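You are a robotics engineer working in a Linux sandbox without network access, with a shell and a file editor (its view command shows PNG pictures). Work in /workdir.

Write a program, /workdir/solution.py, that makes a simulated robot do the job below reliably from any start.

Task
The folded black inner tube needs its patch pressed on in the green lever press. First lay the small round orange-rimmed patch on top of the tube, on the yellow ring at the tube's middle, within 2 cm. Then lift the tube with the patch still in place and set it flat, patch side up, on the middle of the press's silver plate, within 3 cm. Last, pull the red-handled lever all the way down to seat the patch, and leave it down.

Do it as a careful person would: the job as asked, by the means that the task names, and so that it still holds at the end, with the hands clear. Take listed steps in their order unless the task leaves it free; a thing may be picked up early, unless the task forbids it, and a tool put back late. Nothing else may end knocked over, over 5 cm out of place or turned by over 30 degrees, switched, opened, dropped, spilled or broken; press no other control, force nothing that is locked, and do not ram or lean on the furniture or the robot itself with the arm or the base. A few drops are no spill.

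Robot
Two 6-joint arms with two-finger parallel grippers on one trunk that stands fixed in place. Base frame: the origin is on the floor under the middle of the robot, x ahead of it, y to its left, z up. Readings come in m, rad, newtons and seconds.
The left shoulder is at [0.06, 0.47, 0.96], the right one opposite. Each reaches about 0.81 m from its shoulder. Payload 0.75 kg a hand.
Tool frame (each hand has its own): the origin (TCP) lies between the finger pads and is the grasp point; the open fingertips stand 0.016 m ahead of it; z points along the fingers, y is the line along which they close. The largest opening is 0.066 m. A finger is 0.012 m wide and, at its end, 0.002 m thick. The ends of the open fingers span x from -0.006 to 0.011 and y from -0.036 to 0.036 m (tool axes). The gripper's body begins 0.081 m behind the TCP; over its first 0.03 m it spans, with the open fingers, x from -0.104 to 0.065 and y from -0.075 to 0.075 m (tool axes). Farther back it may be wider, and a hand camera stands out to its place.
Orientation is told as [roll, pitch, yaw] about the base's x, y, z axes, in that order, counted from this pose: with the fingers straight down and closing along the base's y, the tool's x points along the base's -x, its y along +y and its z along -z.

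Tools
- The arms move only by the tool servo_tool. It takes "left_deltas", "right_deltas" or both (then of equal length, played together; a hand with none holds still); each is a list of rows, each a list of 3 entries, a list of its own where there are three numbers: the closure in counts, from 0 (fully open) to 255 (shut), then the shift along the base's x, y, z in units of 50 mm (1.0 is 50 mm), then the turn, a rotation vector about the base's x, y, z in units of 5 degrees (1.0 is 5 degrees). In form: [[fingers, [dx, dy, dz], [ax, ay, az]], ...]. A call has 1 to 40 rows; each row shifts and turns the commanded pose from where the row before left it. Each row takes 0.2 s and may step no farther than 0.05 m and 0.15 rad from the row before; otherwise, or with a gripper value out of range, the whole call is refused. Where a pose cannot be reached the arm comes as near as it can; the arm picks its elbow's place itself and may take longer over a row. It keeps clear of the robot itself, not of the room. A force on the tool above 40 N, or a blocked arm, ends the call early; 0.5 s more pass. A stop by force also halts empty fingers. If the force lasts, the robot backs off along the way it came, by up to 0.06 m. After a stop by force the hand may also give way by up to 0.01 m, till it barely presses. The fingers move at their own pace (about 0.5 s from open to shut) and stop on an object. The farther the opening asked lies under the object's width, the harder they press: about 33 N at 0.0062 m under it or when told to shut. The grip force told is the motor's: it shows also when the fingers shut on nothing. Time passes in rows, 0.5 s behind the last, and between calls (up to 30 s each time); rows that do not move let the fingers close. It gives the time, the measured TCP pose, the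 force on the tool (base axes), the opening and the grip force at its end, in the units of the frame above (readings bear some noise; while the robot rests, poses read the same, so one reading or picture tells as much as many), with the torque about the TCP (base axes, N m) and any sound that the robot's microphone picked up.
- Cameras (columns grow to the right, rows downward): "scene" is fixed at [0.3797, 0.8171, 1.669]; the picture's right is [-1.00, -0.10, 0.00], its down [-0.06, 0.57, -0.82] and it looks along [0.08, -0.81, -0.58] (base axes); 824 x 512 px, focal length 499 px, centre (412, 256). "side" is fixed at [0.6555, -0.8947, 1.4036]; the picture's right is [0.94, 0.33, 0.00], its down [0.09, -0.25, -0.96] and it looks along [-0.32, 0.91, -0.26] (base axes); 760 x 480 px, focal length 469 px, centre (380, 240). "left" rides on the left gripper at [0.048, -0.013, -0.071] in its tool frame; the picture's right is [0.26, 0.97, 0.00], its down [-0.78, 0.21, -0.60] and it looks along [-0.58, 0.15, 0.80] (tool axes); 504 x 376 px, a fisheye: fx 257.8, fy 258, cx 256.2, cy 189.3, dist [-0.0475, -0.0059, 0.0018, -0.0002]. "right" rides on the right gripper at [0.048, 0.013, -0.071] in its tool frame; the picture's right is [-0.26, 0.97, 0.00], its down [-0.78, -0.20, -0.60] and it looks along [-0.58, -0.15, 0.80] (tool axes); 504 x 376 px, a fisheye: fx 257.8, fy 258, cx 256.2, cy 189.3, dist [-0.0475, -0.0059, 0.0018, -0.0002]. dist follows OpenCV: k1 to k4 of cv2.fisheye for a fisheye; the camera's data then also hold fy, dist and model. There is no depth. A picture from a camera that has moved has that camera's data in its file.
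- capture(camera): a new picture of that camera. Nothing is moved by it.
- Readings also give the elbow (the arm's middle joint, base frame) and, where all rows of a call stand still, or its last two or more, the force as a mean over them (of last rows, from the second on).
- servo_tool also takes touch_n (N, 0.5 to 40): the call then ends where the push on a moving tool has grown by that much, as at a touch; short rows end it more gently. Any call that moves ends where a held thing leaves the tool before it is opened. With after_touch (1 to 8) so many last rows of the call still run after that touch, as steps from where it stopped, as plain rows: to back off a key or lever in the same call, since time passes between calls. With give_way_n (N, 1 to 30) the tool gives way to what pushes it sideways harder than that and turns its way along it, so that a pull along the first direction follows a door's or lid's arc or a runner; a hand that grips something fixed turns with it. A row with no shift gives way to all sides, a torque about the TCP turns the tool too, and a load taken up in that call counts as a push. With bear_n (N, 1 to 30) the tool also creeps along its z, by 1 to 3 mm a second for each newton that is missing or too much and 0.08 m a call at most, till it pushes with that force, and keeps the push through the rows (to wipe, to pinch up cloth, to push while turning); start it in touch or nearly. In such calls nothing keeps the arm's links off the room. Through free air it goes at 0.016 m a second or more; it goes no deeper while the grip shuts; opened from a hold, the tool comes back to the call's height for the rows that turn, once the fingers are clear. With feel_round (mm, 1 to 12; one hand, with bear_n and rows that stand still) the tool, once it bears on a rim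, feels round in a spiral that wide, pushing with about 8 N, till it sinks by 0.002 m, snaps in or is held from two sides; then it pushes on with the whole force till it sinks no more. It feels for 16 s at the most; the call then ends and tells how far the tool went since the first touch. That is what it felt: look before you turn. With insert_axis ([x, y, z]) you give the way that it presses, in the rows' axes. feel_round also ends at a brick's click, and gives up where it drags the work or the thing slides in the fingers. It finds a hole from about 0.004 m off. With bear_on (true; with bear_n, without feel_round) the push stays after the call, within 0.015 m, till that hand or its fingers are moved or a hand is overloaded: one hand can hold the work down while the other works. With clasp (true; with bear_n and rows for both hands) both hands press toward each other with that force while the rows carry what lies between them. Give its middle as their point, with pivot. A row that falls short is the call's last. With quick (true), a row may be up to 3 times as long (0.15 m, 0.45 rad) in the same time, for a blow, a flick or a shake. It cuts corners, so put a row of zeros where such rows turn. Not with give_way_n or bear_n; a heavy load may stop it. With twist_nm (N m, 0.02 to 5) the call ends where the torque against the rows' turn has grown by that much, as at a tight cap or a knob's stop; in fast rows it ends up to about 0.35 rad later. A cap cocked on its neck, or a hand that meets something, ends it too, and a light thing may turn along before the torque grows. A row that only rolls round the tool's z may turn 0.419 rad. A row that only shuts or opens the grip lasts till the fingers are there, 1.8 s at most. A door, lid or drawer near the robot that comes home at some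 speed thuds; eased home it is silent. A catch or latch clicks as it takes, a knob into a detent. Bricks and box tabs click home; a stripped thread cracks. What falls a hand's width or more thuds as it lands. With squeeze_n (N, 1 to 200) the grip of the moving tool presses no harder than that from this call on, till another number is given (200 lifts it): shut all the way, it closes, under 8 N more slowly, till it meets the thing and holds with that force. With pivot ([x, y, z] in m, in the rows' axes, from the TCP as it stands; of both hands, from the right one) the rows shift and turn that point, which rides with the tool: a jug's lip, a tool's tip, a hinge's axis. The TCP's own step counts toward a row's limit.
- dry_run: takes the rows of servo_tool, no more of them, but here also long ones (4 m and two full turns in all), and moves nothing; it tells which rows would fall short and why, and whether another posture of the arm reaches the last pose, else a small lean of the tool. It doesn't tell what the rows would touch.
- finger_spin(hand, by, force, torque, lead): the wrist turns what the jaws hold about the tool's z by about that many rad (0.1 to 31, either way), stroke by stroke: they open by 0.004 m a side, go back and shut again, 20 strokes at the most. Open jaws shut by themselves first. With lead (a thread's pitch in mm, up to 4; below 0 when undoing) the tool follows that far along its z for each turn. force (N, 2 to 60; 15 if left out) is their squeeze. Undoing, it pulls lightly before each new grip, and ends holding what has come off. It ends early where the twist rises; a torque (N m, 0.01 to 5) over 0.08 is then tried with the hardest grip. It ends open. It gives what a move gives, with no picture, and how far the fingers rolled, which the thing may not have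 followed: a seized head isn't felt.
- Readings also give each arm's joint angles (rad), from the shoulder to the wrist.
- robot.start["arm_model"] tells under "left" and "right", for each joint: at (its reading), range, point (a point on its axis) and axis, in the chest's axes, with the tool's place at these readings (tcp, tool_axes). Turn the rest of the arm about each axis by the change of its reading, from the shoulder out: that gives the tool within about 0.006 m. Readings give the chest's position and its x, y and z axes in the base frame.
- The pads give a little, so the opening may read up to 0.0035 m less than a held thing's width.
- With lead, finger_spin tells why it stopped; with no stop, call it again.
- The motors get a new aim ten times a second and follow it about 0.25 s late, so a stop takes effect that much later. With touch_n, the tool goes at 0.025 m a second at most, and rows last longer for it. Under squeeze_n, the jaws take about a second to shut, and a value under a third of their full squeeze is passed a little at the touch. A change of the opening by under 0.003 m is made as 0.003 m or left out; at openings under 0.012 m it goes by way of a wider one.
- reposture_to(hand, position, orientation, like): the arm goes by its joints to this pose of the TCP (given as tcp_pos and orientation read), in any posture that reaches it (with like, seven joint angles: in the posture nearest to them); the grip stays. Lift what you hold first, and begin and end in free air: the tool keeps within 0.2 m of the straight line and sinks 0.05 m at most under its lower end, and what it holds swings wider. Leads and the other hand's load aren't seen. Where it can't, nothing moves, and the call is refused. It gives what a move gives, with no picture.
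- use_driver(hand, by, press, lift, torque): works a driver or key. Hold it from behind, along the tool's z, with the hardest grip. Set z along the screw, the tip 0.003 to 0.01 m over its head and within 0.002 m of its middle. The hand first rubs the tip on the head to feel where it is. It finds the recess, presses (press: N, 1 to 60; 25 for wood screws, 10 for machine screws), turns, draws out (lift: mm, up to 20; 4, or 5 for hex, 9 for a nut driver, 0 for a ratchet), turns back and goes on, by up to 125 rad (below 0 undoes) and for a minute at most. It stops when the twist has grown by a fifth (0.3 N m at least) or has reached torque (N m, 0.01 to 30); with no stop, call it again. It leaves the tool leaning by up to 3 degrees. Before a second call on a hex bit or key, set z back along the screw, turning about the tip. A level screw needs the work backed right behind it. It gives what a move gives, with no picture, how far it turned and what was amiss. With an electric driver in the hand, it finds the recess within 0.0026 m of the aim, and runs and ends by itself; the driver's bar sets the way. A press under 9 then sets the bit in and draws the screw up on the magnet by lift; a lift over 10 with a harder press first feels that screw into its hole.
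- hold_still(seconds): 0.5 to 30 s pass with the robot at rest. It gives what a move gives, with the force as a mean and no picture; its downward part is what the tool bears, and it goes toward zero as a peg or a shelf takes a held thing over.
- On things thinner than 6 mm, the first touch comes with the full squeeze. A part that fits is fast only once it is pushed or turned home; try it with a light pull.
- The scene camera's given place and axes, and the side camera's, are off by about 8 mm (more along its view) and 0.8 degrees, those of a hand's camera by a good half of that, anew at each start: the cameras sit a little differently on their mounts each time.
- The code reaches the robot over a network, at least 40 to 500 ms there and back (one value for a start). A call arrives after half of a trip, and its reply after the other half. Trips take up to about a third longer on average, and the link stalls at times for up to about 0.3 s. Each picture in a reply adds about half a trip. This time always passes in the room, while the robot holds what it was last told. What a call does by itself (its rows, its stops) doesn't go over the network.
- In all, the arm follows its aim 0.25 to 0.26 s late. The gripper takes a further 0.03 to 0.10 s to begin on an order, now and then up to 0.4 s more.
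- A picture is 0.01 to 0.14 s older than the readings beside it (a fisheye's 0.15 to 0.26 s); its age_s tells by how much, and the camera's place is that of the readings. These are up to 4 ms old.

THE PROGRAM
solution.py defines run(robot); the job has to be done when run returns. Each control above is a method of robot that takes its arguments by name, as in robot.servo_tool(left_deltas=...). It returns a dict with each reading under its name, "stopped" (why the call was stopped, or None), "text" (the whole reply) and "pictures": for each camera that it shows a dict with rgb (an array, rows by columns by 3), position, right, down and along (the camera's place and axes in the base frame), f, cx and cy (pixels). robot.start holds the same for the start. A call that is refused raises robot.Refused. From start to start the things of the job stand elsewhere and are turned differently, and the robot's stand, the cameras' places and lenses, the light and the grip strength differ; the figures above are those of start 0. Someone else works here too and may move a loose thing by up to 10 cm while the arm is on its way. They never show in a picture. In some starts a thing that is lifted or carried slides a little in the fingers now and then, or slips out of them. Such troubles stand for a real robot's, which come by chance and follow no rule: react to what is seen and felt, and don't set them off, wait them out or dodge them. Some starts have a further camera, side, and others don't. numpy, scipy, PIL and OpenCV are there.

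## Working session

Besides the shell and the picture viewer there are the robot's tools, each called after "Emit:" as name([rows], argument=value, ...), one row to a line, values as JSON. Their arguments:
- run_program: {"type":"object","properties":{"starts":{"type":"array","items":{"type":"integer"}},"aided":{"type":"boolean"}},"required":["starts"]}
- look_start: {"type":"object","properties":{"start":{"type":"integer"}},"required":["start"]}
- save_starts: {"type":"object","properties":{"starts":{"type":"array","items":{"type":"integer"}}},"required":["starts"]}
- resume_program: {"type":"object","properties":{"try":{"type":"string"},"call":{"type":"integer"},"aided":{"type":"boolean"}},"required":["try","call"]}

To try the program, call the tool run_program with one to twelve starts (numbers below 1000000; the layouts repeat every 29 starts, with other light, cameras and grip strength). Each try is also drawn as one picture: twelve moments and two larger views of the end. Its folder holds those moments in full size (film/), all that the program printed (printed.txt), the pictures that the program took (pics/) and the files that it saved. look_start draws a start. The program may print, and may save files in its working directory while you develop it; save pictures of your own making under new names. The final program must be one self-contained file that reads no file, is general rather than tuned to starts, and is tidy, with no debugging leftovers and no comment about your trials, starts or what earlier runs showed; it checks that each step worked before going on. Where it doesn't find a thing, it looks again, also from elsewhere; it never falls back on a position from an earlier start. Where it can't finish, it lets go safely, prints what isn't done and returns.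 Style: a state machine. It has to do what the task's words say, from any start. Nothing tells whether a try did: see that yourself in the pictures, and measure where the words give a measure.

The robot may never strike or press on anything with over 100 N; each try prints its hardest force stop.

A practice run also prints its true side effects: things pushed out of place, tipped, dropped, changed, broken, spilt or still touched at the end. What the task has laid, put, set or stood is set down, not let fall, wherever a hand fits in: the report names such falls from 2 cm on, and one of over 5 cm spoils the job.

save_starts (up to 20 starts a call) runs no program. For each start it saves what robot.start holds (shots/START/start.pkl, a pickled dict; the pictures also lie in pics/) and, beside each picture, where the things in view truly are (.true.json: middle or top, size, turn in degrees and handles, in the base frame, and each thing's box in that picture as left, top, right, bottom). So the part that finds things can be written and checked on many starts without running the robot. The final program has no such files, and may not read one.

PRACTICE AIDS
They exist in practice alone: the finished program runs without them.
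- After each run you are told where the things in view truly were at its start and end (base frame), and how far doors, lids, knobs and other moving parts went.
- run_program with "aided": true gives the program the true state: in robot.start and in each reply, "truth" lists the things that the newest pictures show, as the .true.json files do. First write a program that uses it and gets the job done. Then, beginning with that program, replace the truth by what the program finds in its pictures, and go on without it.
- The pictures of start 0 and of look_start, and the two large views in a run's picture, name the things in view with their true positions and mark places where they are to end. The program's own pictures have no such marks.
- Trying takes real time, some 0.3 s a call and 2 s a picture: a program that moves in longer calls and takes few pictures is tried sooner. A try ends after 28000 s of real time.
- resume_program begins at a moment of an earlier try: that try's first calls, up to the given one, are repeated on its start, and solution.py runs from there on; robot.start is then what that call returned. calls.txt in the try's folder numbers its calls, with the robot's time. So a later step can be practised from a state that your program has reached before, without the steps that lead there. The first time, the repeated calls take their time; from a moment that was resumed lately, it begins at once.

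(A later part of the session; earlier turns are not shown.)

```bash
cd /workdir && cat src/50_world.py src/60_plan.py
```

```text
# ---------------------------------------------------------------- what is known of the bench

@dataclass(eq=False)
class Thing:
    name: str
    find: Callable
    rise: float                  # of its origin over what it stands on
    pose: Pose = None            # None while it is not found
    seen_by: Arm = None          # the hand that last saw it there


@dataclass(eq=False)
class Load(Thing):
    """A thing that is carried, and how it is held."""
    rim: np.ndarray = None       # balls along its edge, in its own frame
    grip: np.ndarray = None      # where the fingertips go, in its own frame
    ahead: float = 0.0           # and how far past that place they go
    leeway: tuple = ()           # how far they may be off on closing: ahead or behind, aside, above
    bear: float = 0.0            # how far the command goes below the place, so that both fingertips touch down
    tilts: tuple = ()            # of the hand, the best one first
    opening: float = 0.0
    widths: tuple = ()           # openings that mean a sound hold
    squeeze: float = 200.0
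    most_sag: float = np.inf     # in the fingers, for it to be carried off
    relay_cost: float = 0.0      # of setting it down on the way, in the planner's terms
    tolerance: float = 0.0       # how far off its goal it may be seen to lie
    failed: tuple = ()           # the hand's rotations in grasps that came to nothing

    def grasp(self, pose, rot):
        """The tool pose that holds it as it lies at `pose`."""
        return tool_at(pose.at(self.grip) + self.ahead * heading(bearing(rot[:, 2])), rot)


class World:
    """Places are told in the frame in which the press was first found, to which each hand aligns itself."""

    def __init__(self):
        self.press = Thing("press", find_plate, PLATE_RISE)
        self.tub = Thing("tub", find_tub, 0.0)
        self.patch = Load("patch", find_patch, 0.0, rim=balls_round(0.003 * UP, PATCH_RADIUS, 0.003, 16),
                          grip=np.zeros(3), leeway=(0.005, 0.005, 0.001), bear=0.004,
                          tilts=np.radians([22, 15, 30, 38, 44, 50, 55]), opening=0.058, widths=(0.039, 0.047),
                          squeeze=8.0, relay_cost=0.35, tolerance=0.015)
        self.tube = Load("tube", find_tube, TUBE_THICK, rim=TUBE_RIM,
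                         grip=VALVE + 0.004 * UP, ahead=-0.003, leeway=(0.0025, 0.005, 0.004),
                         tilts=np.radians([50, 55]), opening=0.03, widths=(0.0045, 0.009),
                         most_sag=np.radians(5), relay_cost=0.8, tolerance=0.024)
        self.lever = 0.0

    def on_bench(self, point, margin=0.0):
        x, y, _ = self.press.pose.local(point)
        return BENCH_X[0] + margin < x < BENCH_X[1] - margin and BENCH_Y[0] + margin < y < BENCH_Y[1] - margin

    def on_tube(self, point):
        return self.tube.pose is not None and np.all(np.abs(self.tube.pose.local(point)[:2]) < TUBE_HALF)

    def height(self, thing, point):
        """The height of a thing's origin when it lies at a place."""
        if thing is self.patch and self.on_tube(point):
            return self.tube.pose.pos[2]
        on_plate = isinstance(thing, Load) and np.all(np.abs(self.press.pose.local(point)[:2]) < PLATE_HALF)
        return BENCH_Z + PLATE_RISE * on_plate + thing.rise

    def base(self, load):
        """The thing on whose middle a load belongs."""
        return self.tube if load is self.patch else self.press

    def goal(self, load):
        return self.base(load).pose.pos + load.rise * UP

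    def in_place(self, load):
        return load.seen_by is not None and flat(load.pose.pos - self.goal(load)) < load.tolerance

    def missing(self):
        return [thing for thing in (self.press, self.tube, self.patch) if thing.pose is None]

    def put(self, thing, pose, seen_by=None):
        """Note a thing's new pose, or None if it is lost. A patch on the tube goes along with it."""
        patch = self.patch
        if thing is self.tube and patch.pose is not None and self.on_tube(patch.pose.pos):
            patch.pose = pose and pose @ thing.pose.inverse() @ patch.pose
            patch.seen_by = patch.seen_by if seen_by else None
        thing.pose, thing.seen_by = pose, seen_by

    def sight(self, thing, view, arm=None):
        """Seek a thing in a view, near its last place or else all over the bench; True if it is there.
        A hand that sees the fixed press, or anything that lies level, learns its own pose by it."""
        if thing.pose is not None:
            fit = thing.find(view, thing.pose, 0.06 if thing is self.press else 0.14)
        else:
            middle = self.press.pose.at([np.mean(BENCH_X), np.mean(BENCH_Y), thing.rise - PLATE_RISE])
            fit = thing.find(view, Pose.level(middle, self.press.pose.yaw), 0.33)
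        if fit is None or not self.on_bench(fit.pose.pos, -0.04):
            return False
        if thing is self.press:
            arm.align(view, fit, thing.pose, known=[0, 1, 2, 3, 4, 5])
            thing.seen_by = arm
            return True
        seen, height = fit.pose, self.height(thing, fit.pose.pos)
        if arm is not None:
            seen = arm.align(view, fit, Pose.level([*seen.pos[:2], height], seen.yaw), known=[2, 3, 4], limit=25)
        lies_askew = seen is None
        self.put(thing, fit.pose if lies_askew else Pose.level(view.onto(seen.pos, height), seen.yaw), arm)
        return True

    def observe(self, view, arm, held=None):
        """Note all that a hand's view shows."""
        for thing in (self.press, self.tube, self.patch):
            if thing is not held:
                self.sight(thing, view, arm)
        if self.tub.pose is None:
            self.sight(self.tub, view, arm)

    def obstacles(self, load=None, wary=1.0, handle=True):
        """What a hand with this load keeps clear of, as pairs of balls and the margin to them."""
        tall = [press_balls(self.press.pose, self.lever, handle)]
        low = [plate_balls(self.press.pose)]
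        if self.tub.pose is not None:
            tall.append(tub_balls(self.tub.pose))
        if self.tube.pose is not None and load is not self.tube:
            low.append(placed(self.tube.pose, np.vstack([TUBE_RIM, VALVE_BALLS])))
        return [(np.vstack(tall), 0.04 * wary), (np.vstack(low), 0.015 * wary)]


# ---------------------------------------------------------------- planning: costs are 0 when easy and 1 at a limit

SWERVES = np.radians(np.arange(-75, 76, 15))         # of the fingers from the arm's own direction
HOVER = 0.05                                         # stand-off from a grasp
CARRY_GAP = 0.017                                    # between a carried thing and what it passes over
WORST_COST = 4.0


def ramp(value, easy, limit):
    return max(0.0, (value - easy) / (limit - easy)) ** 3


def crowding(balls, obstacles):
    """The cost of passing so close to the obstacles; what lies lower than all of the balls does not count."""
    floor = np.min(balls[:, 2] - balls[:, 3]) + 0.004
    return sum(ramp(gap(balls, group[group[:, 2] + group[:, 3] > floor]), margin, 0.0) for group, margin in obstacles)


def hand_body(opening):
    return np.vstack([HAND_BALLS, finger_balls(opening)])


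def strain(arm, tool, body, obstacles):
    """The cost of a tool pose: reach, a nearly straight wrist, and clearance of the forearm and of `body`."""
    stretch = arm.stretch(tool)
    if stretch > 1.0:
        return ramp(stretch, 0.9, 0.995)
    elbow, wrist = arm.elbow(tool), arm.wrist(tool)
    bend = np.arccos(np.clip(unit(wrist - elbow) @ tool.normal, -1, 1))
    balls = np.vstack([placed(tool, body), balls_along(elbow, wrist, 0.035)])
    return (ramp(stretch, 0.9, 0.995) + ramp(stretch, 0.45, 0.25) + 0.4 * ramp(bend, 0.4, 0.0)
            + crowding(balls, obstacles))


def way_out(tool):
    """The direction, back and up, in which a hand leaves a grasp."""
    return unit(UP - 2 * tool.normal)


def stand_off(tool, distance):
    return tool.plus(distance * way_out(tool))


def route(world, arm, start, end, body, obstacles, hold=None, bound=np.inf):
    """The cheapest way between two tool poses, if it costs less than `bound`: its cost and its path.
    With a load in `hold` it stays low and over the bench."""
    best = [end]
    rises = (0.0, 0.06, 0.12) if hold is None else (0.0,)
    for back, rise, shares in product((0.0, 0.03, 0.06, 0.1, 0.16), rises, ((0.5,), (0.15, 0.85), (0.3,), (0.75,))):
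        detour = rise * UP - back * world.press.pose.rot[:, 0]
        path = [start.toward(end, share).plus(detour) for share in shares] + [end]
        cost = 0.5 * np.linalg.norm(detour)
        for pose in between([start, *path], 0.025, 0.15):
            cost += 0.25 * strain(arm, pose, body, obstacles)
            cost += 0.1 * (hold is not None and not world.on_bench((pose @ hold).pos, 0.015))
            if cost >= bound:
                break
        else:
            bound, best = cost, path
    return bound, best


def vantages(world, arm, place):
    """Tool poses from which a hand's camera sees a place, best first."""
    body, obstacles = hand_body(FULL_OPENING), world.obstacles(wary=2.0)
    options = []
    for swerve in np.radians([0, -25, 25, 50]):
        azimuth = bearing(place - arm.shoulder) + swerve
        tools = {back: tool_at(place + 0.11 * UP - back * heading(azimuth), grip_rotation(azimuth, np.radians(30)))
                 for back in (0.08, 0.12, 0.16, 0.2, 0.25, 0.32, 0.4)}
        options.append(min(((strain(arm, tool, body, obstacles) + back + 0.05 * abs(swerve), tool)
                            for back, tool in tools.items()), key=lambda option: option[0]))
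    return [tool for cost, tool in sorted(options, key=lambda option: option[0]) if cost < 1.2]


def standing_cost(arm, tool, body, obstacles):
    """The cost of coming in to a tool pose, and of leaving it."""
    cost = strain(arm, tool, body, obstacles)
    return cost if cost > 1 else max(cost, strain(arm, stand_off(tool, HOVER), body, obstacles))


def laden_body(load, hold):
    return np.vstack([hand_body(load.opening), placed(hold, load.rim)])


@dataclass
class Carry:
    cost: float
    arm: Arm = None
    rot: np.ndarray = None       # of the hand as it takes the load
    end: Pose = None             # of the load
    path: list = None            # of the load, as far as over the end
    relay: bool = False          # whether it ends on the bench, to be taken on from there


def carry_height(world, load):
    return max(world.goal(load)[2], world.height(load, load.pose.pos)) + CARRY_GAP


def plan_placing(world, arm, load, tool, hold, place, bound=np.inf):
    """The best way to a place for a load that a hand, lifted to `tool`, has in `hold`."""
    body, obstacles = laden_body(load, hold), world.obstacles(load)
    ends = []
    for swerve in SWERVES:
        swing = wrap(bearing(place - arm.shoulder) + swerve - bearing(tool.normal))
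        end = Pose.level(place, (tool @ hold).yaw + swing)
        cost = standing_cost(arm, end @ hold.inverse(), body, obstacles)
        if cost < 1:
            ends.append((cost + 0.04 * swerve ** 2 + 0.02 * swing ** 2, end))
    best = Carry(bound)
    for cost, end in sorted(ends, key=lambda option: option[0]):
        if cost < best.cost:
            over = end.plus((carry_height(world, load) - place[2]) * UP) @ hold.inverse()
            way, path = route(world, arm, tool, over, body, obstacles, hold, best.cost - cost)
            if way < best.cost - cost:
                best = Carry(cost + way, arm, tool.rot, end, [pose @ hold for pose in path])
    return best


def plan_leg(world, arm, load, source, place, bound):
    """The best way, cheaper than `bound`, for one arm to take a load from a pose to a place."""
    body, obstacles = hand_body(load.opening), world.obstacles(load)
    picks = []
    for tilt, swerve in product(load.tilts, SWERVES):
        azimuth = bearing(source.at(load.grip) - arm.shoulder) + swerve
        tool = load.grasp(source, grip_rotation(azimuth, tilt))
        cost = standing_cost(arm, tool, body, obstacles)
        if cost < 1:
            cost += 0.04 * swerve ** 2 + 0.5 * (tilt - load.tilts[0]) ** 2 + ramp(tilt, np.radians(40), np.radians(60))
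            overhang = abs((source.pos - source.at(load.grip)) @ heading(azimuth))     # makes the load sag
            repeats = sum(np.linalg.norm(rotvec(tool.rot @ rot.T)) < 0.2 for rot in load.failed)
            picks.append((cost + ramp(overhang, 0.0, 0.08) + 0.1 * repeats, tool))
    best, lift = Carry(bound), (carry_height(world, load) - source.pos[2]) * UP
    for cost, tool in sorted(picks, key=lambda pick: pick[0]):
        if cost < best.cost:
            leg = plan_placing(world, arm, load, tool.plus(lift), tool.inverse() @ source, place, best.cost - cost)
            if leg.arm:
                best = replace(leg, cost=cost + leg.cost)
    return best


def relay_places(world, arms, load, count):
    """Free places on the bench that lie within easy reach of all these arms."""
    obstacles = world.obstacles(load, wary=2.0)
    options = []
    for x, y in product(np.arange(*BENCH_X, 0.015), np.arange(*BENCH_Y, 0.015)):
        pose = Pose.level(world.press.pose.at([x, y, load.rise - PLATE_RISE]), load.pose.yaw)
        distance = flat(pose.pos - load.pose.pos)
        if world.on_bench(pose.pos, 0.035) and distance > 0.03 and world.height(load, pose.pos) < pose.pos[2] + 0.005:
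            reach = sum(ramp(flat(pose.at(load.grip) - arm.shoulder), 0.6, 0.76) for arm in arms)
            options.append((reach + crowding(placed(pose, load.rim), obstacles) + distance, pose.pos))
    return [place for _, place in sorted(options, key=lambda option: option[0])[:count]]


def plan_carry(world, arms, load):
    """The next carry on a load's way to its goal: straight there, or to where another grasp can take it on."""
    def direct(source, bound):
        legs = [plan_leg(world, arm, load, source, world.goal(load), bound) for arm in arms]
        return min(legs, key=lambda leg: leg.cost)

    best = direct(load.pose, WORST_COST)
    if best.cost > 2 * load.relay_cost:
        for place, arm in product(relay_places(world, arms, load, 5), arms):
            first = plan_leg(world, arm, load, load.pose, place, best.cost - load.relay_cost)
            if first.arm:
                second = direct(first.end, best.cost - load.relay_cost - first.cost)
                if second.arm:
                    best = replace(first, cost=first.cost + load.relay_cost + second.cost, relay=True)
    return best if best.arm else None
```

```bash
cd /workdir && cat src/70_job.py; cat marker_dev.py; cat mk.sh trace.py xlog.py lib.py
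```

```text
# ---------------------------------------------------------------- the job

LEVER_TILT = np.radians(100)     # fingers a little upward: the arm stays bent, and the pull runs along them
HANDLE_DEPTH = 0.017             # of the handle's middle behind the grasp point
MOST_VISITS = 24                 # to any one state


class Failed(Exception):
    """The job cannot go on."""


class Job:
    """A state machine: each state is a method that returns the next state, or None at the end."""

    def __init__(self, robot):
        self.robot, self.world = robot, World()
        self.arms = [Arm(robot, side) for side in ("left", "right")]
        self.cameras = [name for name in ("scene", "side") if name in robot.start["pictures"]]
        self.arm = None              # the arm that is away from home
        self.load = None             # the thing being worked on
        self.plan = None             # how it is to be carried
        self.hold = None             # its pose in the tool's frame while it is held
        self.sag = 0.0               # how far it was last seen to have tipped in the fingers
        self.hinge = None            # of the lever, as the hand on its handle reckons it
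        self.lever_down = False

    def run(self):
        state, visits = self.survey, Counter()
        try:
            while state is not None:
                visits[state] += 1
                if visits[state] > MOST_VISITS:
                    raise Failed(f"too many attempts at '{state.__name__}'")
                try:
                    state = state()
                except Stopped:
                    state = self.recover
        except (Failed, self.robot.Refused) as reason:
            self.give_up(reason)

    # ------------------------------------------------------------ finding out

    def survey(self):
        """Seek what is not found yet with the fixed cameras."""
        world = self.world
        for view in self.fixed_views():
            if world.press.pose is None:
                world.press.pose = find_press(view)
            for thing in (world.tube, world.patch, world.tub):
                if world.press.pose is not None and thing.pose is None:
                    world.sight(thing, view)
            if not world.missing():
                return self.decide
        return self.search_press if world.press.pose is None else self.search_bench

    def search_press(self):
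        """Seek the press with the hands' cameras, from close to their homes."""
        for arm, swerve in product(self.arms, np.radians([-20, -45, 0, 20, 45])):
            self.use(arm)
            arm.go(Pose(arm.home.pos + [-0.06, 0, 0.05], grip_rotation(swerve, np.radians(50))))
            seen = find_press(arm.look())
            if seen is not None:
                self.world.press.pose = Pose.level([*seen.pos[:2], BENCH_Z + PLATE_RISE], seen.yaw)
                return self.survey
        raise Failed("the press is not to be seen")

    def search_bench(self):
        """Look the bench over with the hands' cameras."""
        world = self.world
        for x, y in [(-0.03, -0.22), (-0.03, -0.35), (0.0, -0.05), (0.1, -0.25), (0.0, 0.1)]:
            place = world.press.pose.at([x, y, -PLATE_RISE])
            for arm in [self.arm] if self.hold else self.nearest_arms(place):
                for vantage in vantages(world, arm, place)[:1]:
                    self.look_from(arm, vantage)
                    if not world.missing():
                        return self.decide
        raise Failed(" and ".join(thing.name for thing in world.missing()) + " not to be seen")

    def decide(self):
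        """Choose the first step that is not done yet."""
        world = self.world
        if self.hold:
            return self.carry
        self.load = next((load for load in (world.patch, world.tube) if not world.in_place(load)), None)
        if self.load is None:
            return self.grip_lever
        self.plan = plan_carry(world, self.arms, self.load)
        if self.plan is None and self.load.seen_by is not None:
            raise Failed(f"no arm can bring the {self.load.name} to its place")
        self.use(self.plan.arm if self.plan else self.nearest_arms(self.load.pose.pos)[0])
        return self.pick if self.load.seen_by is self.arm else self.inspect

    def inspect(self):
        """Have the working hand look at the press, at the load and at the other loose thing."""
        world = self.world
        self.look_at(world.press)
        self.load.seen_by = None
        for thing in (self.load, world.tube, world.patch):
            if not self.look_at(thing):
                world.put(thing, None)
                return self.survey
        return self.decide

    # ------------------------------------------------------------ carrying the patch and the tube

    def pick(self):
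        """Steer the fingers onto the load, with a new look at every step."""
        world, arm, load = self.world, self.arm, self.load
        planned, borne = load.pose.pos, 0.0
        self.travel(stand_off(load.grasp(load.pose, self.plan.rot), HOVER), load)
        arm.set_opening(load.opening)
        for _ in range(12):
            if not world.sight(load, arm.look(), arm):
                break
            if flat(load.pose.pos - planned) > 0.03:
                return self.withdraw
            grasp = load.grasp(load.pose, self.plan.rot)
            miss = arm.pose.at(TIP) - grasp.at(TIP)
            ahead, aside, above = miss @ turn(bearing(grasp.normal) * UP)
            aligned = abs(ahead) < load.leeway[0] and abs(aside) < load.leeway[1]
            if aligned and above + abs(arm.pose.rot[2, 1]) * arm.opening / 2 < load.leeway[2]:
                return self.lift
            off_line = flat(miss - above * way_out(grasp) / way_out(grasp)[2])
            if above < 0.014 and (aligned or not borne and off_line < 0.006):
                arm.go(grasp.plus(-load.bear * UP), speed=0.04)
                borne += load.bear
            else:
                distance = 0.025 if above > 0.028 or off_line > 0.012 else 0.01
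                arm.go(stand_off(grasp, distance).plus(borne * UP), speed=0.05)
                borne = 0.0
        return self.abandon_grasp

    def lift(self):
        """Close the fingers and raise the load, which has to come up level."""
        arm, load = self.arm, self.load
        arm.set_opening(max(load.widths[0] - 0.007, 0.0), squeeze_n=load.squeeze)
        if not self.holding():
            return self.abandon_grasp
        self.hold = arm.pose.inverse() @ load.pose
        arm.go(self.carrying_pose(), speed=0.04, within=0.005)
        if not self.check_hold() or (self.sag > load.most_sag and len(load.failed) < 4):
            return self.abandon_grasp
        return self.carry

    def abandon_grasp(self):
        """Put the load back and have the planner prefer another grasp."""
        self.load.failed += (self.plan.rot,)
        self.lower()
        return self.withdraw

    def carry(self):
        """Bring the held load over its goal, or over a place from which another grasp takes it on."""
        world, arm, load = self.world, self.arm, self.load
        start = self.carrying_pose()
        leg = plan_placing(world, arm, load, start, self.hold, self.destination(), WORST_COST)
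        if leg.arm is None:
            places = relay_places(world, self.arms, load, 20) + relay_places(world, [arm], load, 5)
            legs = (plan_placing(world, arm, load, start, self.hold, place, WORST_COST) for place in places)
            leg = next((replace(leg, relay=True) for leg in legs if leg.arm), None)
            if leg is None:
                raise Failed(f"there is no place within reach for the {load.name}")
        self.plan = replace(leg, relay=leg.relay or self.plan.relay)
        poses = between([start @ self.hold, *leg.path], 0.015, 0.1)
        for stage in np.array_split(poses, np.ceil(len(poses) / 5)):
            arm.go(*(pose @ self.hold.inverse() for pose in stage), speed=0.06)
            if not self.check_hold():
                return self.withdraw
            if flat(self.destination() - leg.end.pos) > 0.03:
                return self.carry
        return self.set_down

    def set_down(self):
        """Lower the load, steering by what it is to lie on, until it rests there."""
        world, arm, load = self.world, self.arm, self.load
        for allowed in (0.004, 0.005, 0.006, 0.008, 0.012, 0.02, 0.03):
            if not self.plan.relay and world.base(load) is world.tube and world.tube.seen_by is None:
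                world.put(world.tube, None)
                return self.survey
            place = Pose(self.destination(), self.plan.end.rot)
            miss = (arm.pose @ self.hold).pos - place.pos
            if flat(miss) > 0.03:
                return self.carry
            if flat(miss) < allowed and miss[2] < 0.003:
                break
            height = -0.003 if flat(miss) < allowed else 0.009
            arm.go(place.plus(height * UP) @ self.hold.inverse(), speed=0.03)
            if not self.check_hold():
                break
        return self.withdraw

    def withdraw(self):
        """Open the hand and draw it clear."""
        arm, load = self.arm, self.load
        if self.hold:
            pose = arm.pose @ self.hold
            self.world.put(load, Pose.level([*pose.pos[:2], self.world.height(load, pose.pos)], pose.yaw))
        self.hold, load.seen_by = None, None
        arm.set_opening(load.opening, squeeze_n=200)
        clear = HOVER - (arm.pose.at(TIP)[2] - load.pose.at(load.grip)[2])
        arm.go(stand_off(arm.pose, max(clear, 0.01)), speed=0.05, within=0.01)
        arm.set_opening(FULL_OPENING)
        return self.inspect

    def recover(self):
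        """After a stop, back away from whatever was met."""
        arm, world = self.arm, self.world
        if self.hold and not self.holding():
            return self.withdraw
        arm.go(arm.pose.plus([-0.025, 0.0, 0.0 if self.hold else 0.015]), speed=0.04)
        if self.hold or world.missing():
            return self.survey
        arm.set_opening(FULL_OPENING)
        return self.inspect if self.load else self.decide

    # ------------------------------------------------------------ the lever

    def grip_lever(self):
        """Steer the nearer hand onto the red handle and close it."""
        world = self.world
        press, handle = world.press.pose, handle_pose(world.press.pose, world.lever)
        self.use(self.nearest_arms(handle.pos)[0])
        arm, rot = self.arm, grip_rotation(press.yaw, LEVER_TILT)

        def facing_handle(distance):
            return Pose(handle.pos + (HANDLE_DEPTH - distance) * rot[:, 2], rot)

        self.travel(facing_handle(0.14))
        for distance in (0.07, 0.0):
            for shift in ([0, 0, 0], [0.03, 0, -0.02], [0, 0.03, 0], [0, -0.06, 0]):
                if any(shift):
                    arm.go(arm.pose.shifted(shift))
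                seen = find_handle(arm.look(), handle, 0.08)
                if seen is not None:
                    break
            else:
                raise Failed("the lever's handle is not to be seen")
            handle = Pose(seen.pos, handle.rot)
            arm.go(facing_handle(distance), speed=0.06, within=0.004)
        arm.set_opening(0.0, squeeze_n=200)
        self.hinge = handle.pos + press.rot @ (HINGE - handle_at(world.lever)[0])
        return self.pull_lever if arm.opening > HANDLE_RADIUS else self.release_lever

    def pull_lever(self):
        """Draw the handle along its arc, stroke by stroke, until it goes no farther."""
        world, arm = self.world, self.arm
        axis, stalls = -world.press.pose.rot[:, 1], 0
        while stalls < (2 if world.lever > LEVER_TRAVEL - np.radians(3) else 4) and arm.opening > HANDLE_RADIUS:
            stroke = np.radians(5 if world.lever < LEVER_TRAVEL - np.radians(8) else 2.5)
            start, radial = arm.pose, unit(arm.pose.pos - self.hinge)
            give = np.clip(0.0003 * (arm.force @ radial), -0.005, 0.005) * radial
            end = Pose(start.swung(self.hinge, turn(stroke * axis)).pos + give, start.rot)
            arm.play(between([start, end], 0.007, 0.1))
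            gain = np.arcsin(np.cross(radial, unit(arm.pose.pos - self.hinge)) @ axis)
            world.lever += gain
            stalls = stalls + 1 if gain < np.radians(0.8) else 0
            if world.lever > LEVER_TRAVEL + np.radians(6):
                break
        self.lever_down = arm.opening > HANDLE_RADIUS and stalls > 0 and world.lever > LEVER_TRAVEL - np.radians(5)
        world.lever = np.clip(world.lever, 0.0, LEVER_TRAVEL)
        return self.release_lever

    def release_lever(self):
        """Let go of the handle and draw back."""
        self.arm.set_opening(FULL_OPENING)
        self.arm.go(self.arm.pose.shifted([0, 0, -0.11]), speed=0.06)
        return self.check_lever if self.lever_down else self.grip_lever

    def check_lever(self):
        """With the hands clear, see that the lever has stayed down."""
        world = self.world
        self.use(None)
        for view in self.fixed_views():
            angle = lever_angle(view, world.press.pose)
            if angle is not None:
                if angle < LEVER_TRAVEL - np.radians(12):
                    world.lever, self.lever_down = angle, False
                    return self.grip_lever
                break
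        print("Done: the patch is on the tube, the tube is on the plate and the lever is down.")
        return None

    def give_up(self, reason):
        """Set down what is held, take the hand away and tell what is left undone."""
        world, arm = self.world, self.arm
        try:
            if arm is not None:
                self.lower()
                arm.set_opening(FULL_OPENING)
                arm.go(arm.pose.shifted([0, 0, -HOVER]), speed=0.05)
                self.hold = None
                self.use(None)
        except (Stopped, self.robot.Refused):
            print("The hand could not be taken home.")
        known = not world.missing()
        steps = {"the patch is not on the ring": known and world.in_place(world.patch),
                 "the tube is not on the plate": known and world.in_place(world.tube),
                 "the lever is not down": self.lever_down}
        print(f"Not finished ({reason}): " + ", ".join(step for step, done in steps.items() if not done) + ".")

    # ------------------------------------------------------------ helpers

    def fixed_views(self):
        return (View(self.robot.capture(camera=name)["pictures"][name]) for name in self.cameras)

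    def nearest_arms(self, place):
        return sorted(self.arms, key=lambda arm: flat(place - arm.shoulder))

    def use(self, arm):
        """Make this the working arm; the other one goes home first."""
        if self.arm not in (None, arm):
            self.travel(self.arm.home)
        self.arm = arm

    def travel(self, end, load=None):
        """Move the working hand to a pose, round whatever stands in the way."""
        arm, world = self.arm, self.world
        path = [end]
        if world.press.pose is not None:
            _, path = route(world, arm, arm.pose, end, hand_body(arm.opening), world.obstacles(load, wary=1.8))
        arm.go(*path)

    def look_from(self, arm, vantage):
        self.use(arm)
        self.travel(vantage)
        self.world.observe(self.without_load(arm.look()), arm, self.load if self.hold else None)

    def look_at(self, thing):
        """See a thing with the working hand, from other sides if need be, unless it has already; True if it has."""
        for vantage in vantages(self.world, self.arm, thing.pose.pos):
            if thing.seen_by is not self.arm:
                self.look_from(self.arm, vantage)
        return thing.seen_by is self.arm

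    def without_load(self, view):
        """A hand's view with what a held tube covers left out."""
        if self.hold and self.load is self.world.tube:
            outline = TUBE_OUTLINE.points
            view.hide((self.arm.pose @ self.hold).at(np.vstack([outline, outline - TUBE_THICK * UP])), 8)
        return view

    def holding(self):
        return self.load.widths[0] < self.arm.opening < self.load.widths[1]

    def carrying_pose(self):
        """The tool pose that holds the load level over its present place, at the height for carrying."""
        held = self.arm.pose @ self.hold
        return Pose.level([*held.pos[:2], carry_height(self.world, self.load)], held.yaw) @ self.hold.inverse()

    def destination(self):
        return self.plan.end.pos if self.plan.relay else self.world.goal(self.load)

    def lower(self):
        """Lower what is held onto whatever is beneath it."""
        arm = self.arm
        if self.hold and self.holding():
            held = (arm.pose @ self.hold).pos
            arm.go(arm.pose.plus((self.world.height(self.load, held) - held[2]) * UP), speed=0.03, within=0.004)

    def check_hold(self):
        """Whether the load is still in the hand. Also notes how it has slid there, and where it is to go.
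        Its sag is left out of the hold, since it tips back as it is set down."""
        world, arm, load = self.world, self.arm, self.load
        if not self.holding():
            return False
        view, expected = arm.look(), arm.pose @ self.hold
        seen = load.seen_in_hand(view, arm.pose, expected)
        self.sag = np.pi if seen is None else (expected.inverse() @ seen).tilt
        if seen is not None:
            pivot, rim = expected.at(load.grip), load.rim[:, :3]
            slid = expected.swung(pivot, turn(wrap(seen.yaw - expected.yaw) * UP)).plus(seen.at(load.grip) - pivot)
            if np.linalg.norm(slid.at(rim) - expected.at(rim), axis=1).max() > 0.004:
                self.hold = arm.pose.inverse() @ slid
        world.base(load).seen_by = None
        world.sight(world.base(load), self.without_load(view), arm)
        return True


def run(robot):
    Job(robot).run()
class Watch:
    """The look of the held tube's middle as the fingers closed. It shifts in the hand's view if the tube slides."""
    REACH, CELL = 0.065, 0.0005

    def __init__(self, view, tool, middle):
        self.window = tool.inverse() @ view.facing(middle)
        places, warmth, _ = view.plan("brass", tool @ self.window, self.REACH, self.CELL)
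        self.print = warmth[np.ix_(np.abs(places[:, 0, 0]) < 0.032, np.abs(places[0, :, 1]) < 0.008)]

    def shift(self, view, tool):
        """How far the middle has gone across the line of sight, and how far down; None if it is not recognised."""
        _, warmth, _ = view.plan("brass", tool @ self.window, self.REACH, self.CELL)
        match = cv2.matchTemplate(warmth, self.print, cv2.TM_CCOEFF_NORMED)
        best = np.unravel_index(match.argmax(), match.shape)
        return self.CELL * (best - (np.array(match.shape) - 1) / 2), match[best], warmth
cd /workdir; cat src/*.py xlog.py trace.py > solution.py; python3 -c "import ast;ast.parse(open('solution.py').read())"

# ---- dev only
import time as _time
_run=run
def run(robot):
    rec=Rec(robot); job=Job(rec); rec.notes=[]
    N={'patch':'tube patch','tube':'folded inner tube','press':'vulcaniser plate'}
    def tnow():
        for n,k,r in reversed(rec.log):
            if 't' in r: return r['t']
    def say(*a): print('%3d %5.1f'%(len(rec.log)-1,tnow()),*a,file=OUT); 
    OUT=open('trace.txt','w'); brief=[]
    def wrapstate(name):
        f=getattr(Job,name)
        def g(self):
            x=''
            if name in('pick','carry') and self.plan: x='%s %s tilt %d az %d cost %.2f %s'%(self.load.name,self.arm.side,round(np.degrees(np.arccos(-self.plan.rot[2,2]))),np.degrees(bearing(self.plan.rot[:,2])),self.plan.cost,'RELAY' if self.plan.relay else '')
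            if name=='withdraw': x='w %.1f'%(self.arm.opening*1e3)
            if name=='release_lever': x='angle %.1f down %s'%(np.degrees(self.world.lever),self.lever_down)
            if name not in ('decide',):
                say(name.upper(),x)
                brief.append(name+('(%s %s %d%s)'%(self.load.name,self.arm.side[0],round(np.degrees(np.arccos(-self.plan.rot[2,2]))),' R'*self.plan.relay) if name=='pick' else '(%.0f)'%(self.arm.opening*1e3) if name=='withdraw' else '(%.0f)'%np.degrees(self.world.lever) if name=='release_lever' else ''))
            try: return f(self)
            except Stopped as e: say('  STOPPED',str(e)[:90]); brief.append('STOP'); raise
        g.__name__=name; setattr(Job,name,g)
    for n in 'survey search_press search_bench decide inspect pick lift abandon_grasp carry set_down withdraw recover grip_lever pull_lever release_lever check_lever'.split(): wrapstate(n)
    _s=World.sight
    def sight(self,thing,view,arm=None):
        guess=thing.pose; cam=view.camera; ok=_s(self,thing,view,arm)
        rec.notes.append((len(rec.log)-1,thing.name,ok,guess and (guess.pos,guess.rot),(cam.pos,cam.rot),(view.camera.pos,view.camera.rot),ok and (thing.pose.pos,thing.pose.rot),np.packbits(view.blind>0)))
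        if thing.name=='tub':
            if ok and guess and flat(guess.pos-thing.pose.pos)>.025: say('   tub moved',mm(thing.pose.pos-guess.pos))
            return ok
        x=''
        if ok:
            t=rec.T.get(N.get(thing.name)); pl=rec.T.get(N['press'])
            if t and pl and thing is not self.press: x='err %s'%mm(self.press.pose.local(thing.pose.pos)[:2]-np.array(t['centre'])[:2]+pl['top'][:2])
            if arm:
                x+=' cam %s'%(np.round((view.camera.pos-cam.pos)*1e3).tolist())
                if thing.pose.tilt>1e-3: x+=' ASKEW %.1f'%np.degrees(thing.pose.tilt)
                if thing is job.load and flat(arm.pose.pos-thing.pose.at(thing.grip))<.07:
                    F=Pose.level(thing.pose.at(thing.grip),bearing(arm.pose.normal)); x+=' tip %s roll %.1f'%(mm(F.local(arm.pose.at(TIP))),np.degrees(arm.pose.rot[2,1]))
        if job.hold and arm:
            h=arm.pose@job.hold; x+=' held-goal %s tilt %.1f sag %.1f w %.1f'%(mm(h.pos-job.destination()) if thing.pose else '',np.degrees(h.tilt),np.degrees(job.sag),arm.opening*1e3)
            t=rec.T.get(N[job.load.name])
            if t: x+=' z %.3f true %s %s'%(h.pos[2]-job.load.rise,t['foot_top_z'][0],t['tilt'])
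        say('   saw' if ok else '   no',thing.name,x)
        return ok
    World.sight=sight
    try: job.run()
    finally:
        w=job.world; print(' '.join(brief))
        if not w.missing(): print('t %.0f believed misses'%tnow(),mm(flat(w.patch.pose.pos-w.goal(w.patch))),mm(flat(w.tube.pose.pos-w.goal(w.tube))),'mounts',[a.mount is not None for a in job.arms])
        OUT.close(); rec.save(); pickle.dump(rec.notes,open('notes.pkl','wb'))

import pickle
class Rec:
    """dev: records every reply"""
    def __init__(s,robot): s._r=robot; s.start=robot.start; s.Refused=robot.Refused; s.log=[('start',{},robot.start)]; s.T={}; s._t(robot.start)
    def _t(s,r):
        for t in r.get('truth') or []: s.T[t['name']]=t
    def __getattr__(s,n):
        f=getattr(s._r,n)
        def g(**k):
            r=f(**k); s.log.append((n,k,r)); s._t(r); return r
        return g
    def save(s): pickle.dump(s.log,open('log.pkl','wb'))
def mm(v): return np.round(np.asarray(v)*1e3,1).tolist()
def dg(v): return np.round(np.degrees(v),1).tolist()
import glob as _g
exec(compile(''.join(open(f).read() for f in sorted(_g.glob('/workdir/src/*.py'))),'/workdir/_all.py','exec'))
open('/workdir/_all.py','w').write(''.join(open(f).read() for f in sorted(_g.glob('/workdir/src/*.py'))))
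```

```bash
cd /workdir && ls runs | tail -12; cat runs/012_start0/trace.txt; cat t_held.py; cat replay.py
```

```text
008_start3
008_start7
009_start0
010_start0
011_start0
011_start10
011_start13
011_start5
012_start0
012_start1
012_start2
012_start3
  0   0.0 SURVEY 
  1   0.0    saw tube err [1.4, 2.0]
  1   0.0    saw patch err [3.6, -1.1]
  1   0.0 INSPECT 
  3   6.8    saw press  cam [16.0, 13.0, -6.0]
  3   6.8    saw tube err [0.3, -0.9] cam [-3.0, -5.0, 8.0]
  3   6.8    saw patch err [3.3, -1.5] cam [1.0, -0.0, -1.0]
  5  10.8    no press 
  5  10.8    saw tube err [-3.0, -1.2] cam [-0.0, -0.0, 1.0]
  5  10.8    saw patch err [-4.2, -3.3] cam [0.0, 0.0, -4.0]
  5  10.8 PICK patch right tilt 44 az 29 cost 0.08 
  8  14.5    saw patch err [-5.8, -5.5] cam [-0.0, -0.0, -2.0] tip [-22.2, 0.3, 39.1] roll 0.1
 10  16.2    saw patch err [-5.1, -6.2] cam [0.0, -1.0, 1.0] tip [-17.9, 0.1, 10.5] roll -0.1
 12  17.9    saw patch err [-5.0, -6.8] cam [0.0, -0.0, 0.0] tip [-5.9, -0.7, 4.1] roll -0.5
 14  19.7    saw patch err [-3.4, -7.2] cam [0.0, -1.0, 0.0] tip [1.2, -0.1, -1.0] roll -0.2
 14  19.7 LIFT 
 18  25.4    no tube  held-goal [93.7, -159.3, 18.6] tilt 0.1 sag 1.0 w 42.5 z 0.909 true 0.908 1
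 18  25.4 CARRY patch right tilt 44 az 29 cost 0.08 
 20  28.9    saw tube err [-2.5, -6.3] cam [0.0, 0.0, 2.0] held-goal [61.2, -99.7, 21.9] tilt 1.2 sag 0.8 w 42.5 z 0.912 true 0.908 1
 22  32.4    saw tube err [-1.1, -4.5] cam [0.0, 0.0, 0.0] held-goal [25.6, -44.1, 23.9] tilt 0.4 sag 0.7 w 42.5 z 0.914 true 0.911 0
 24  35.5    saw tube err [0.9, -3.7] cam [0.0, -0.0, 0.0] held-goal [-4.2, 3.7, 17.6] tilt 0.5 sag 0.9 w 42.5 z 0.908 true 0.904 0
 24  35.5 SET_DOWN 
 26  37.3    saw tube err [1.3, -3.9] cam [0.0, -0.0, -0.0] held-goal [-2.2, 3.0, 9.5] tilt 0.4 sag 0.9 w 42.5 z 0.899 true 0.896 0
 28  39.4    saw tube err [1.4, -4.0] cam [0.0, -0.0, -0.0] held-goal [0.8, 0.6, 1.6] tilt 0.6 sag 0.1 w 42.5 z 0.892 true 0.888 0
 28  39.4 WITHDRAW w 42.5
 32  45.4 INSPECT 
 34  47.1    saw press  cam [-2.0, -0.0, -1.0]
 34  47.1    saw tube err [-1.5, -1.7] cam [-1.0, -0.0, 1.0]
 34  47.1    saw patch err [-0.9, -0.8] cam [1.0, 2.0, -1.0]
 35  54.2 INSPECT 
 37  57.6    saw press  cam [8.0, 14.0, -0.0]
 37  57.6    saw tube err [2.3, -1.6] cam [0.0, 0.0, -0.0]
 37  57.6    no patch 
 39  62.3    saw press  cam [1.0, -0.0, 1.0]
 39  62.3    saw tube err [-0.1, -0.8] cam [-1.0, -0.0, 0.0] tip [-23.6, -60.0, 95.9] roll 0.1
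 39  62.3    saw patch err [-0.0, -1.1] cam [1.0, -0.0, -0.0]
 39  62.3 PICK tube left tilt 50 az -22 cost 0.52 
 42  67.0    saw tube err [2.7, 0.1] cam [1.0, -1.0, 1.0] tip [-30.1, -0.9, 36.0] roll 0.9
 44  69.1    saw tube err [3.4, -0.3] cam [0.0, -0.0, -1.0] tip [-21.6, 0.4, 15.1] roll 0.1
 46  70.9    saw tube err [3.1, 0.3] cam [0.0, -0.0, -0.0] tip [-7.1, 0.3, 10.0] roll 0.1
 48  72.7    saw tube err [2.9, 0.5] cam [0.0, -0.0, -0.0] tip [-4.0, -0.7, -0.6] roll 0.2
 48  72.7 LIFT 
 52  77.5    saw press  cam [-3.0, 1.0, -1.0] held-goal [-33.8, -241.3, 15.9] tilt 0.3 sag 2.1 w 5.9 z 0.916 true 0.915 1
 52  77.5 CARRY tube left tilt 50 az -22 cost 0.52 
 54  81.2    saw press  cam [3.0, -3.0, 1.0] held-goal [-47.4, -186.3, 29.8] tilt 1.1 sag 0.5 w 5.9 z 0.930 true 0.928 2
 56  83.9    saw press  cam [-5.0, -12.0, 3.0] held-goal [-42.7, -123.8, 32.4] tilt 1.9 sag 2.2 w 5.9 z 0.932 true 0.928 2
 58  86.8    saw press  cam [4.0, 10.0, -4.0] held-goal [-27.6, -29.1, 24.8] tilt 0.8 sag 2.9 w 5.9 z 0.925 true 0.926 1
 60  89.0    no press  held-goal [-2.1, 2.3, 13.1] tilt 0.3 sag 180.0 w 5.9 z 0.913 true 0.915 1
 60  89.0 SET_DOWN 
 62  92.0    no press  held-goal [1.2, 1.3, -1.6] tilt 0.1 sag 1.0 w 5.9 z 0.898 true 0.9 0
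 62  92.0 WITHDRAW w 5.9
 65  96.9 INSPECT 
 67 100.3    saw press  cam [1.0, 3.0, 0.0]
 67 100.3    saw tube err [-0.4, -0.3] cam [-1.0, 1.0, -1.0]
 67 100.3    saw patch err [0.1, -0.5] cam [0.0, -0.0, -0.0]
 69 102.3    saw press  cam [1.0, -0.0, 0.0]
 69 102.3    saw tube err [-0.5, 0.0] cam [-1.0, 0.0, -0.0]
 69 102.3    saw patch err [-0.1, -0.3] cam [0.0, 0.0, -0.0]
 69 102.3 GRIP_LEVER 
 78 116.8 PULL_LEVER 
 91 139.2 RELEASE_LEVER angle 37.1 down True
 93 143.7 CHECK_LEVER 
from replay import *
import sys,time
exec(open('marker_dev.py').read())
ims=[]; E=[]
for run in sys.argv[1:]:
  hold=None; ref=None
  for i,job,arm,v,T in replay(run):
    w=job.world; t=T['folded inner tube']
    if arm.opening>.02:
        if arm.side=='right' or i>130 and run[:3]=='012': continue
        if arm.opening>.05: w.observe(v,arm)
        elif arm.opening<.035: w.sight(w.tube,v,arm)
        if w.tube.pose is not None: ref=Watch(v,arm.pose,w.tube.pose.pos); y0=t['yaw']-np.degrees(bearing(arm.pose.normal))
        continue
    if i>100 and run[:3]=='012' and run[-1]=='3': continue
    d,m,wm=ref.shift(v,arm.pose)
    print(run,i,'true tilt',t['tilt'],'swing %.0f'%(t['yaw']-np.degrees(bearing(arm.pose.normal))-y0),'shift',np.round(d*1e3,1),'match %.2f'%m)
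    wm=wm.copy(); wm[:ref.print.shape[0],:ref.print.shape[1]]=ref.print
    im=cv2.cvtColor(np.clip(wm.T*150+40,0,255).astype(np.uint8),cv2.COLOR_GRAY2RGB).copy(); c=(130+d/.0005).astype(int); cv2.rectangle(im,(int(c[0])-64,int(c[1])-16),(int(c[0])+64,int(c[1])+16),(255,0,0),1); cv2.putText(im,str(i),(200,14),0,.5,(0,255,255),1); ims.append(im)
show(ims[::2][:28],7)
from dbg import *
import glob
class Fake:
    def __init__(s,L): s.start=L[0][2]; s.cur=None
    def capture(s,camera): return s.cur
def replay(run):
    """yields (i, job, arm, view, truth) for each hand picture; the caller does the sighting"""
    L=pickle.load(open(glob.glob(f'/workdir/runs/{run}*')[0]+'/log.pkl','rb')); rb=Fake(L); job=Job(rb); T={}
    for i,(n,k,r) in enumerate(L):
        for t in r.get('truth') or []: T[t['name']]=t
        rb.cur=r
        if n=='servo_tool':
            for a in job.arms:
                if a.side+'_deltas' in k:
                    p=a.pose; a.read(r); a.doubt+=np.diag(OFFSET_DRIFT**2)*np.linalg.norm(p.step_to(a.pose)*np.repeat([1,.2],3))
        if n=='capture':
            c=k['camera']
            if c in('scene','side'):
                if job.world.missing(): job.cameras=[c]; job.survey()
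            else:
                a=job.arms[c=='right']; yield i,job,a,a.look(),T
```

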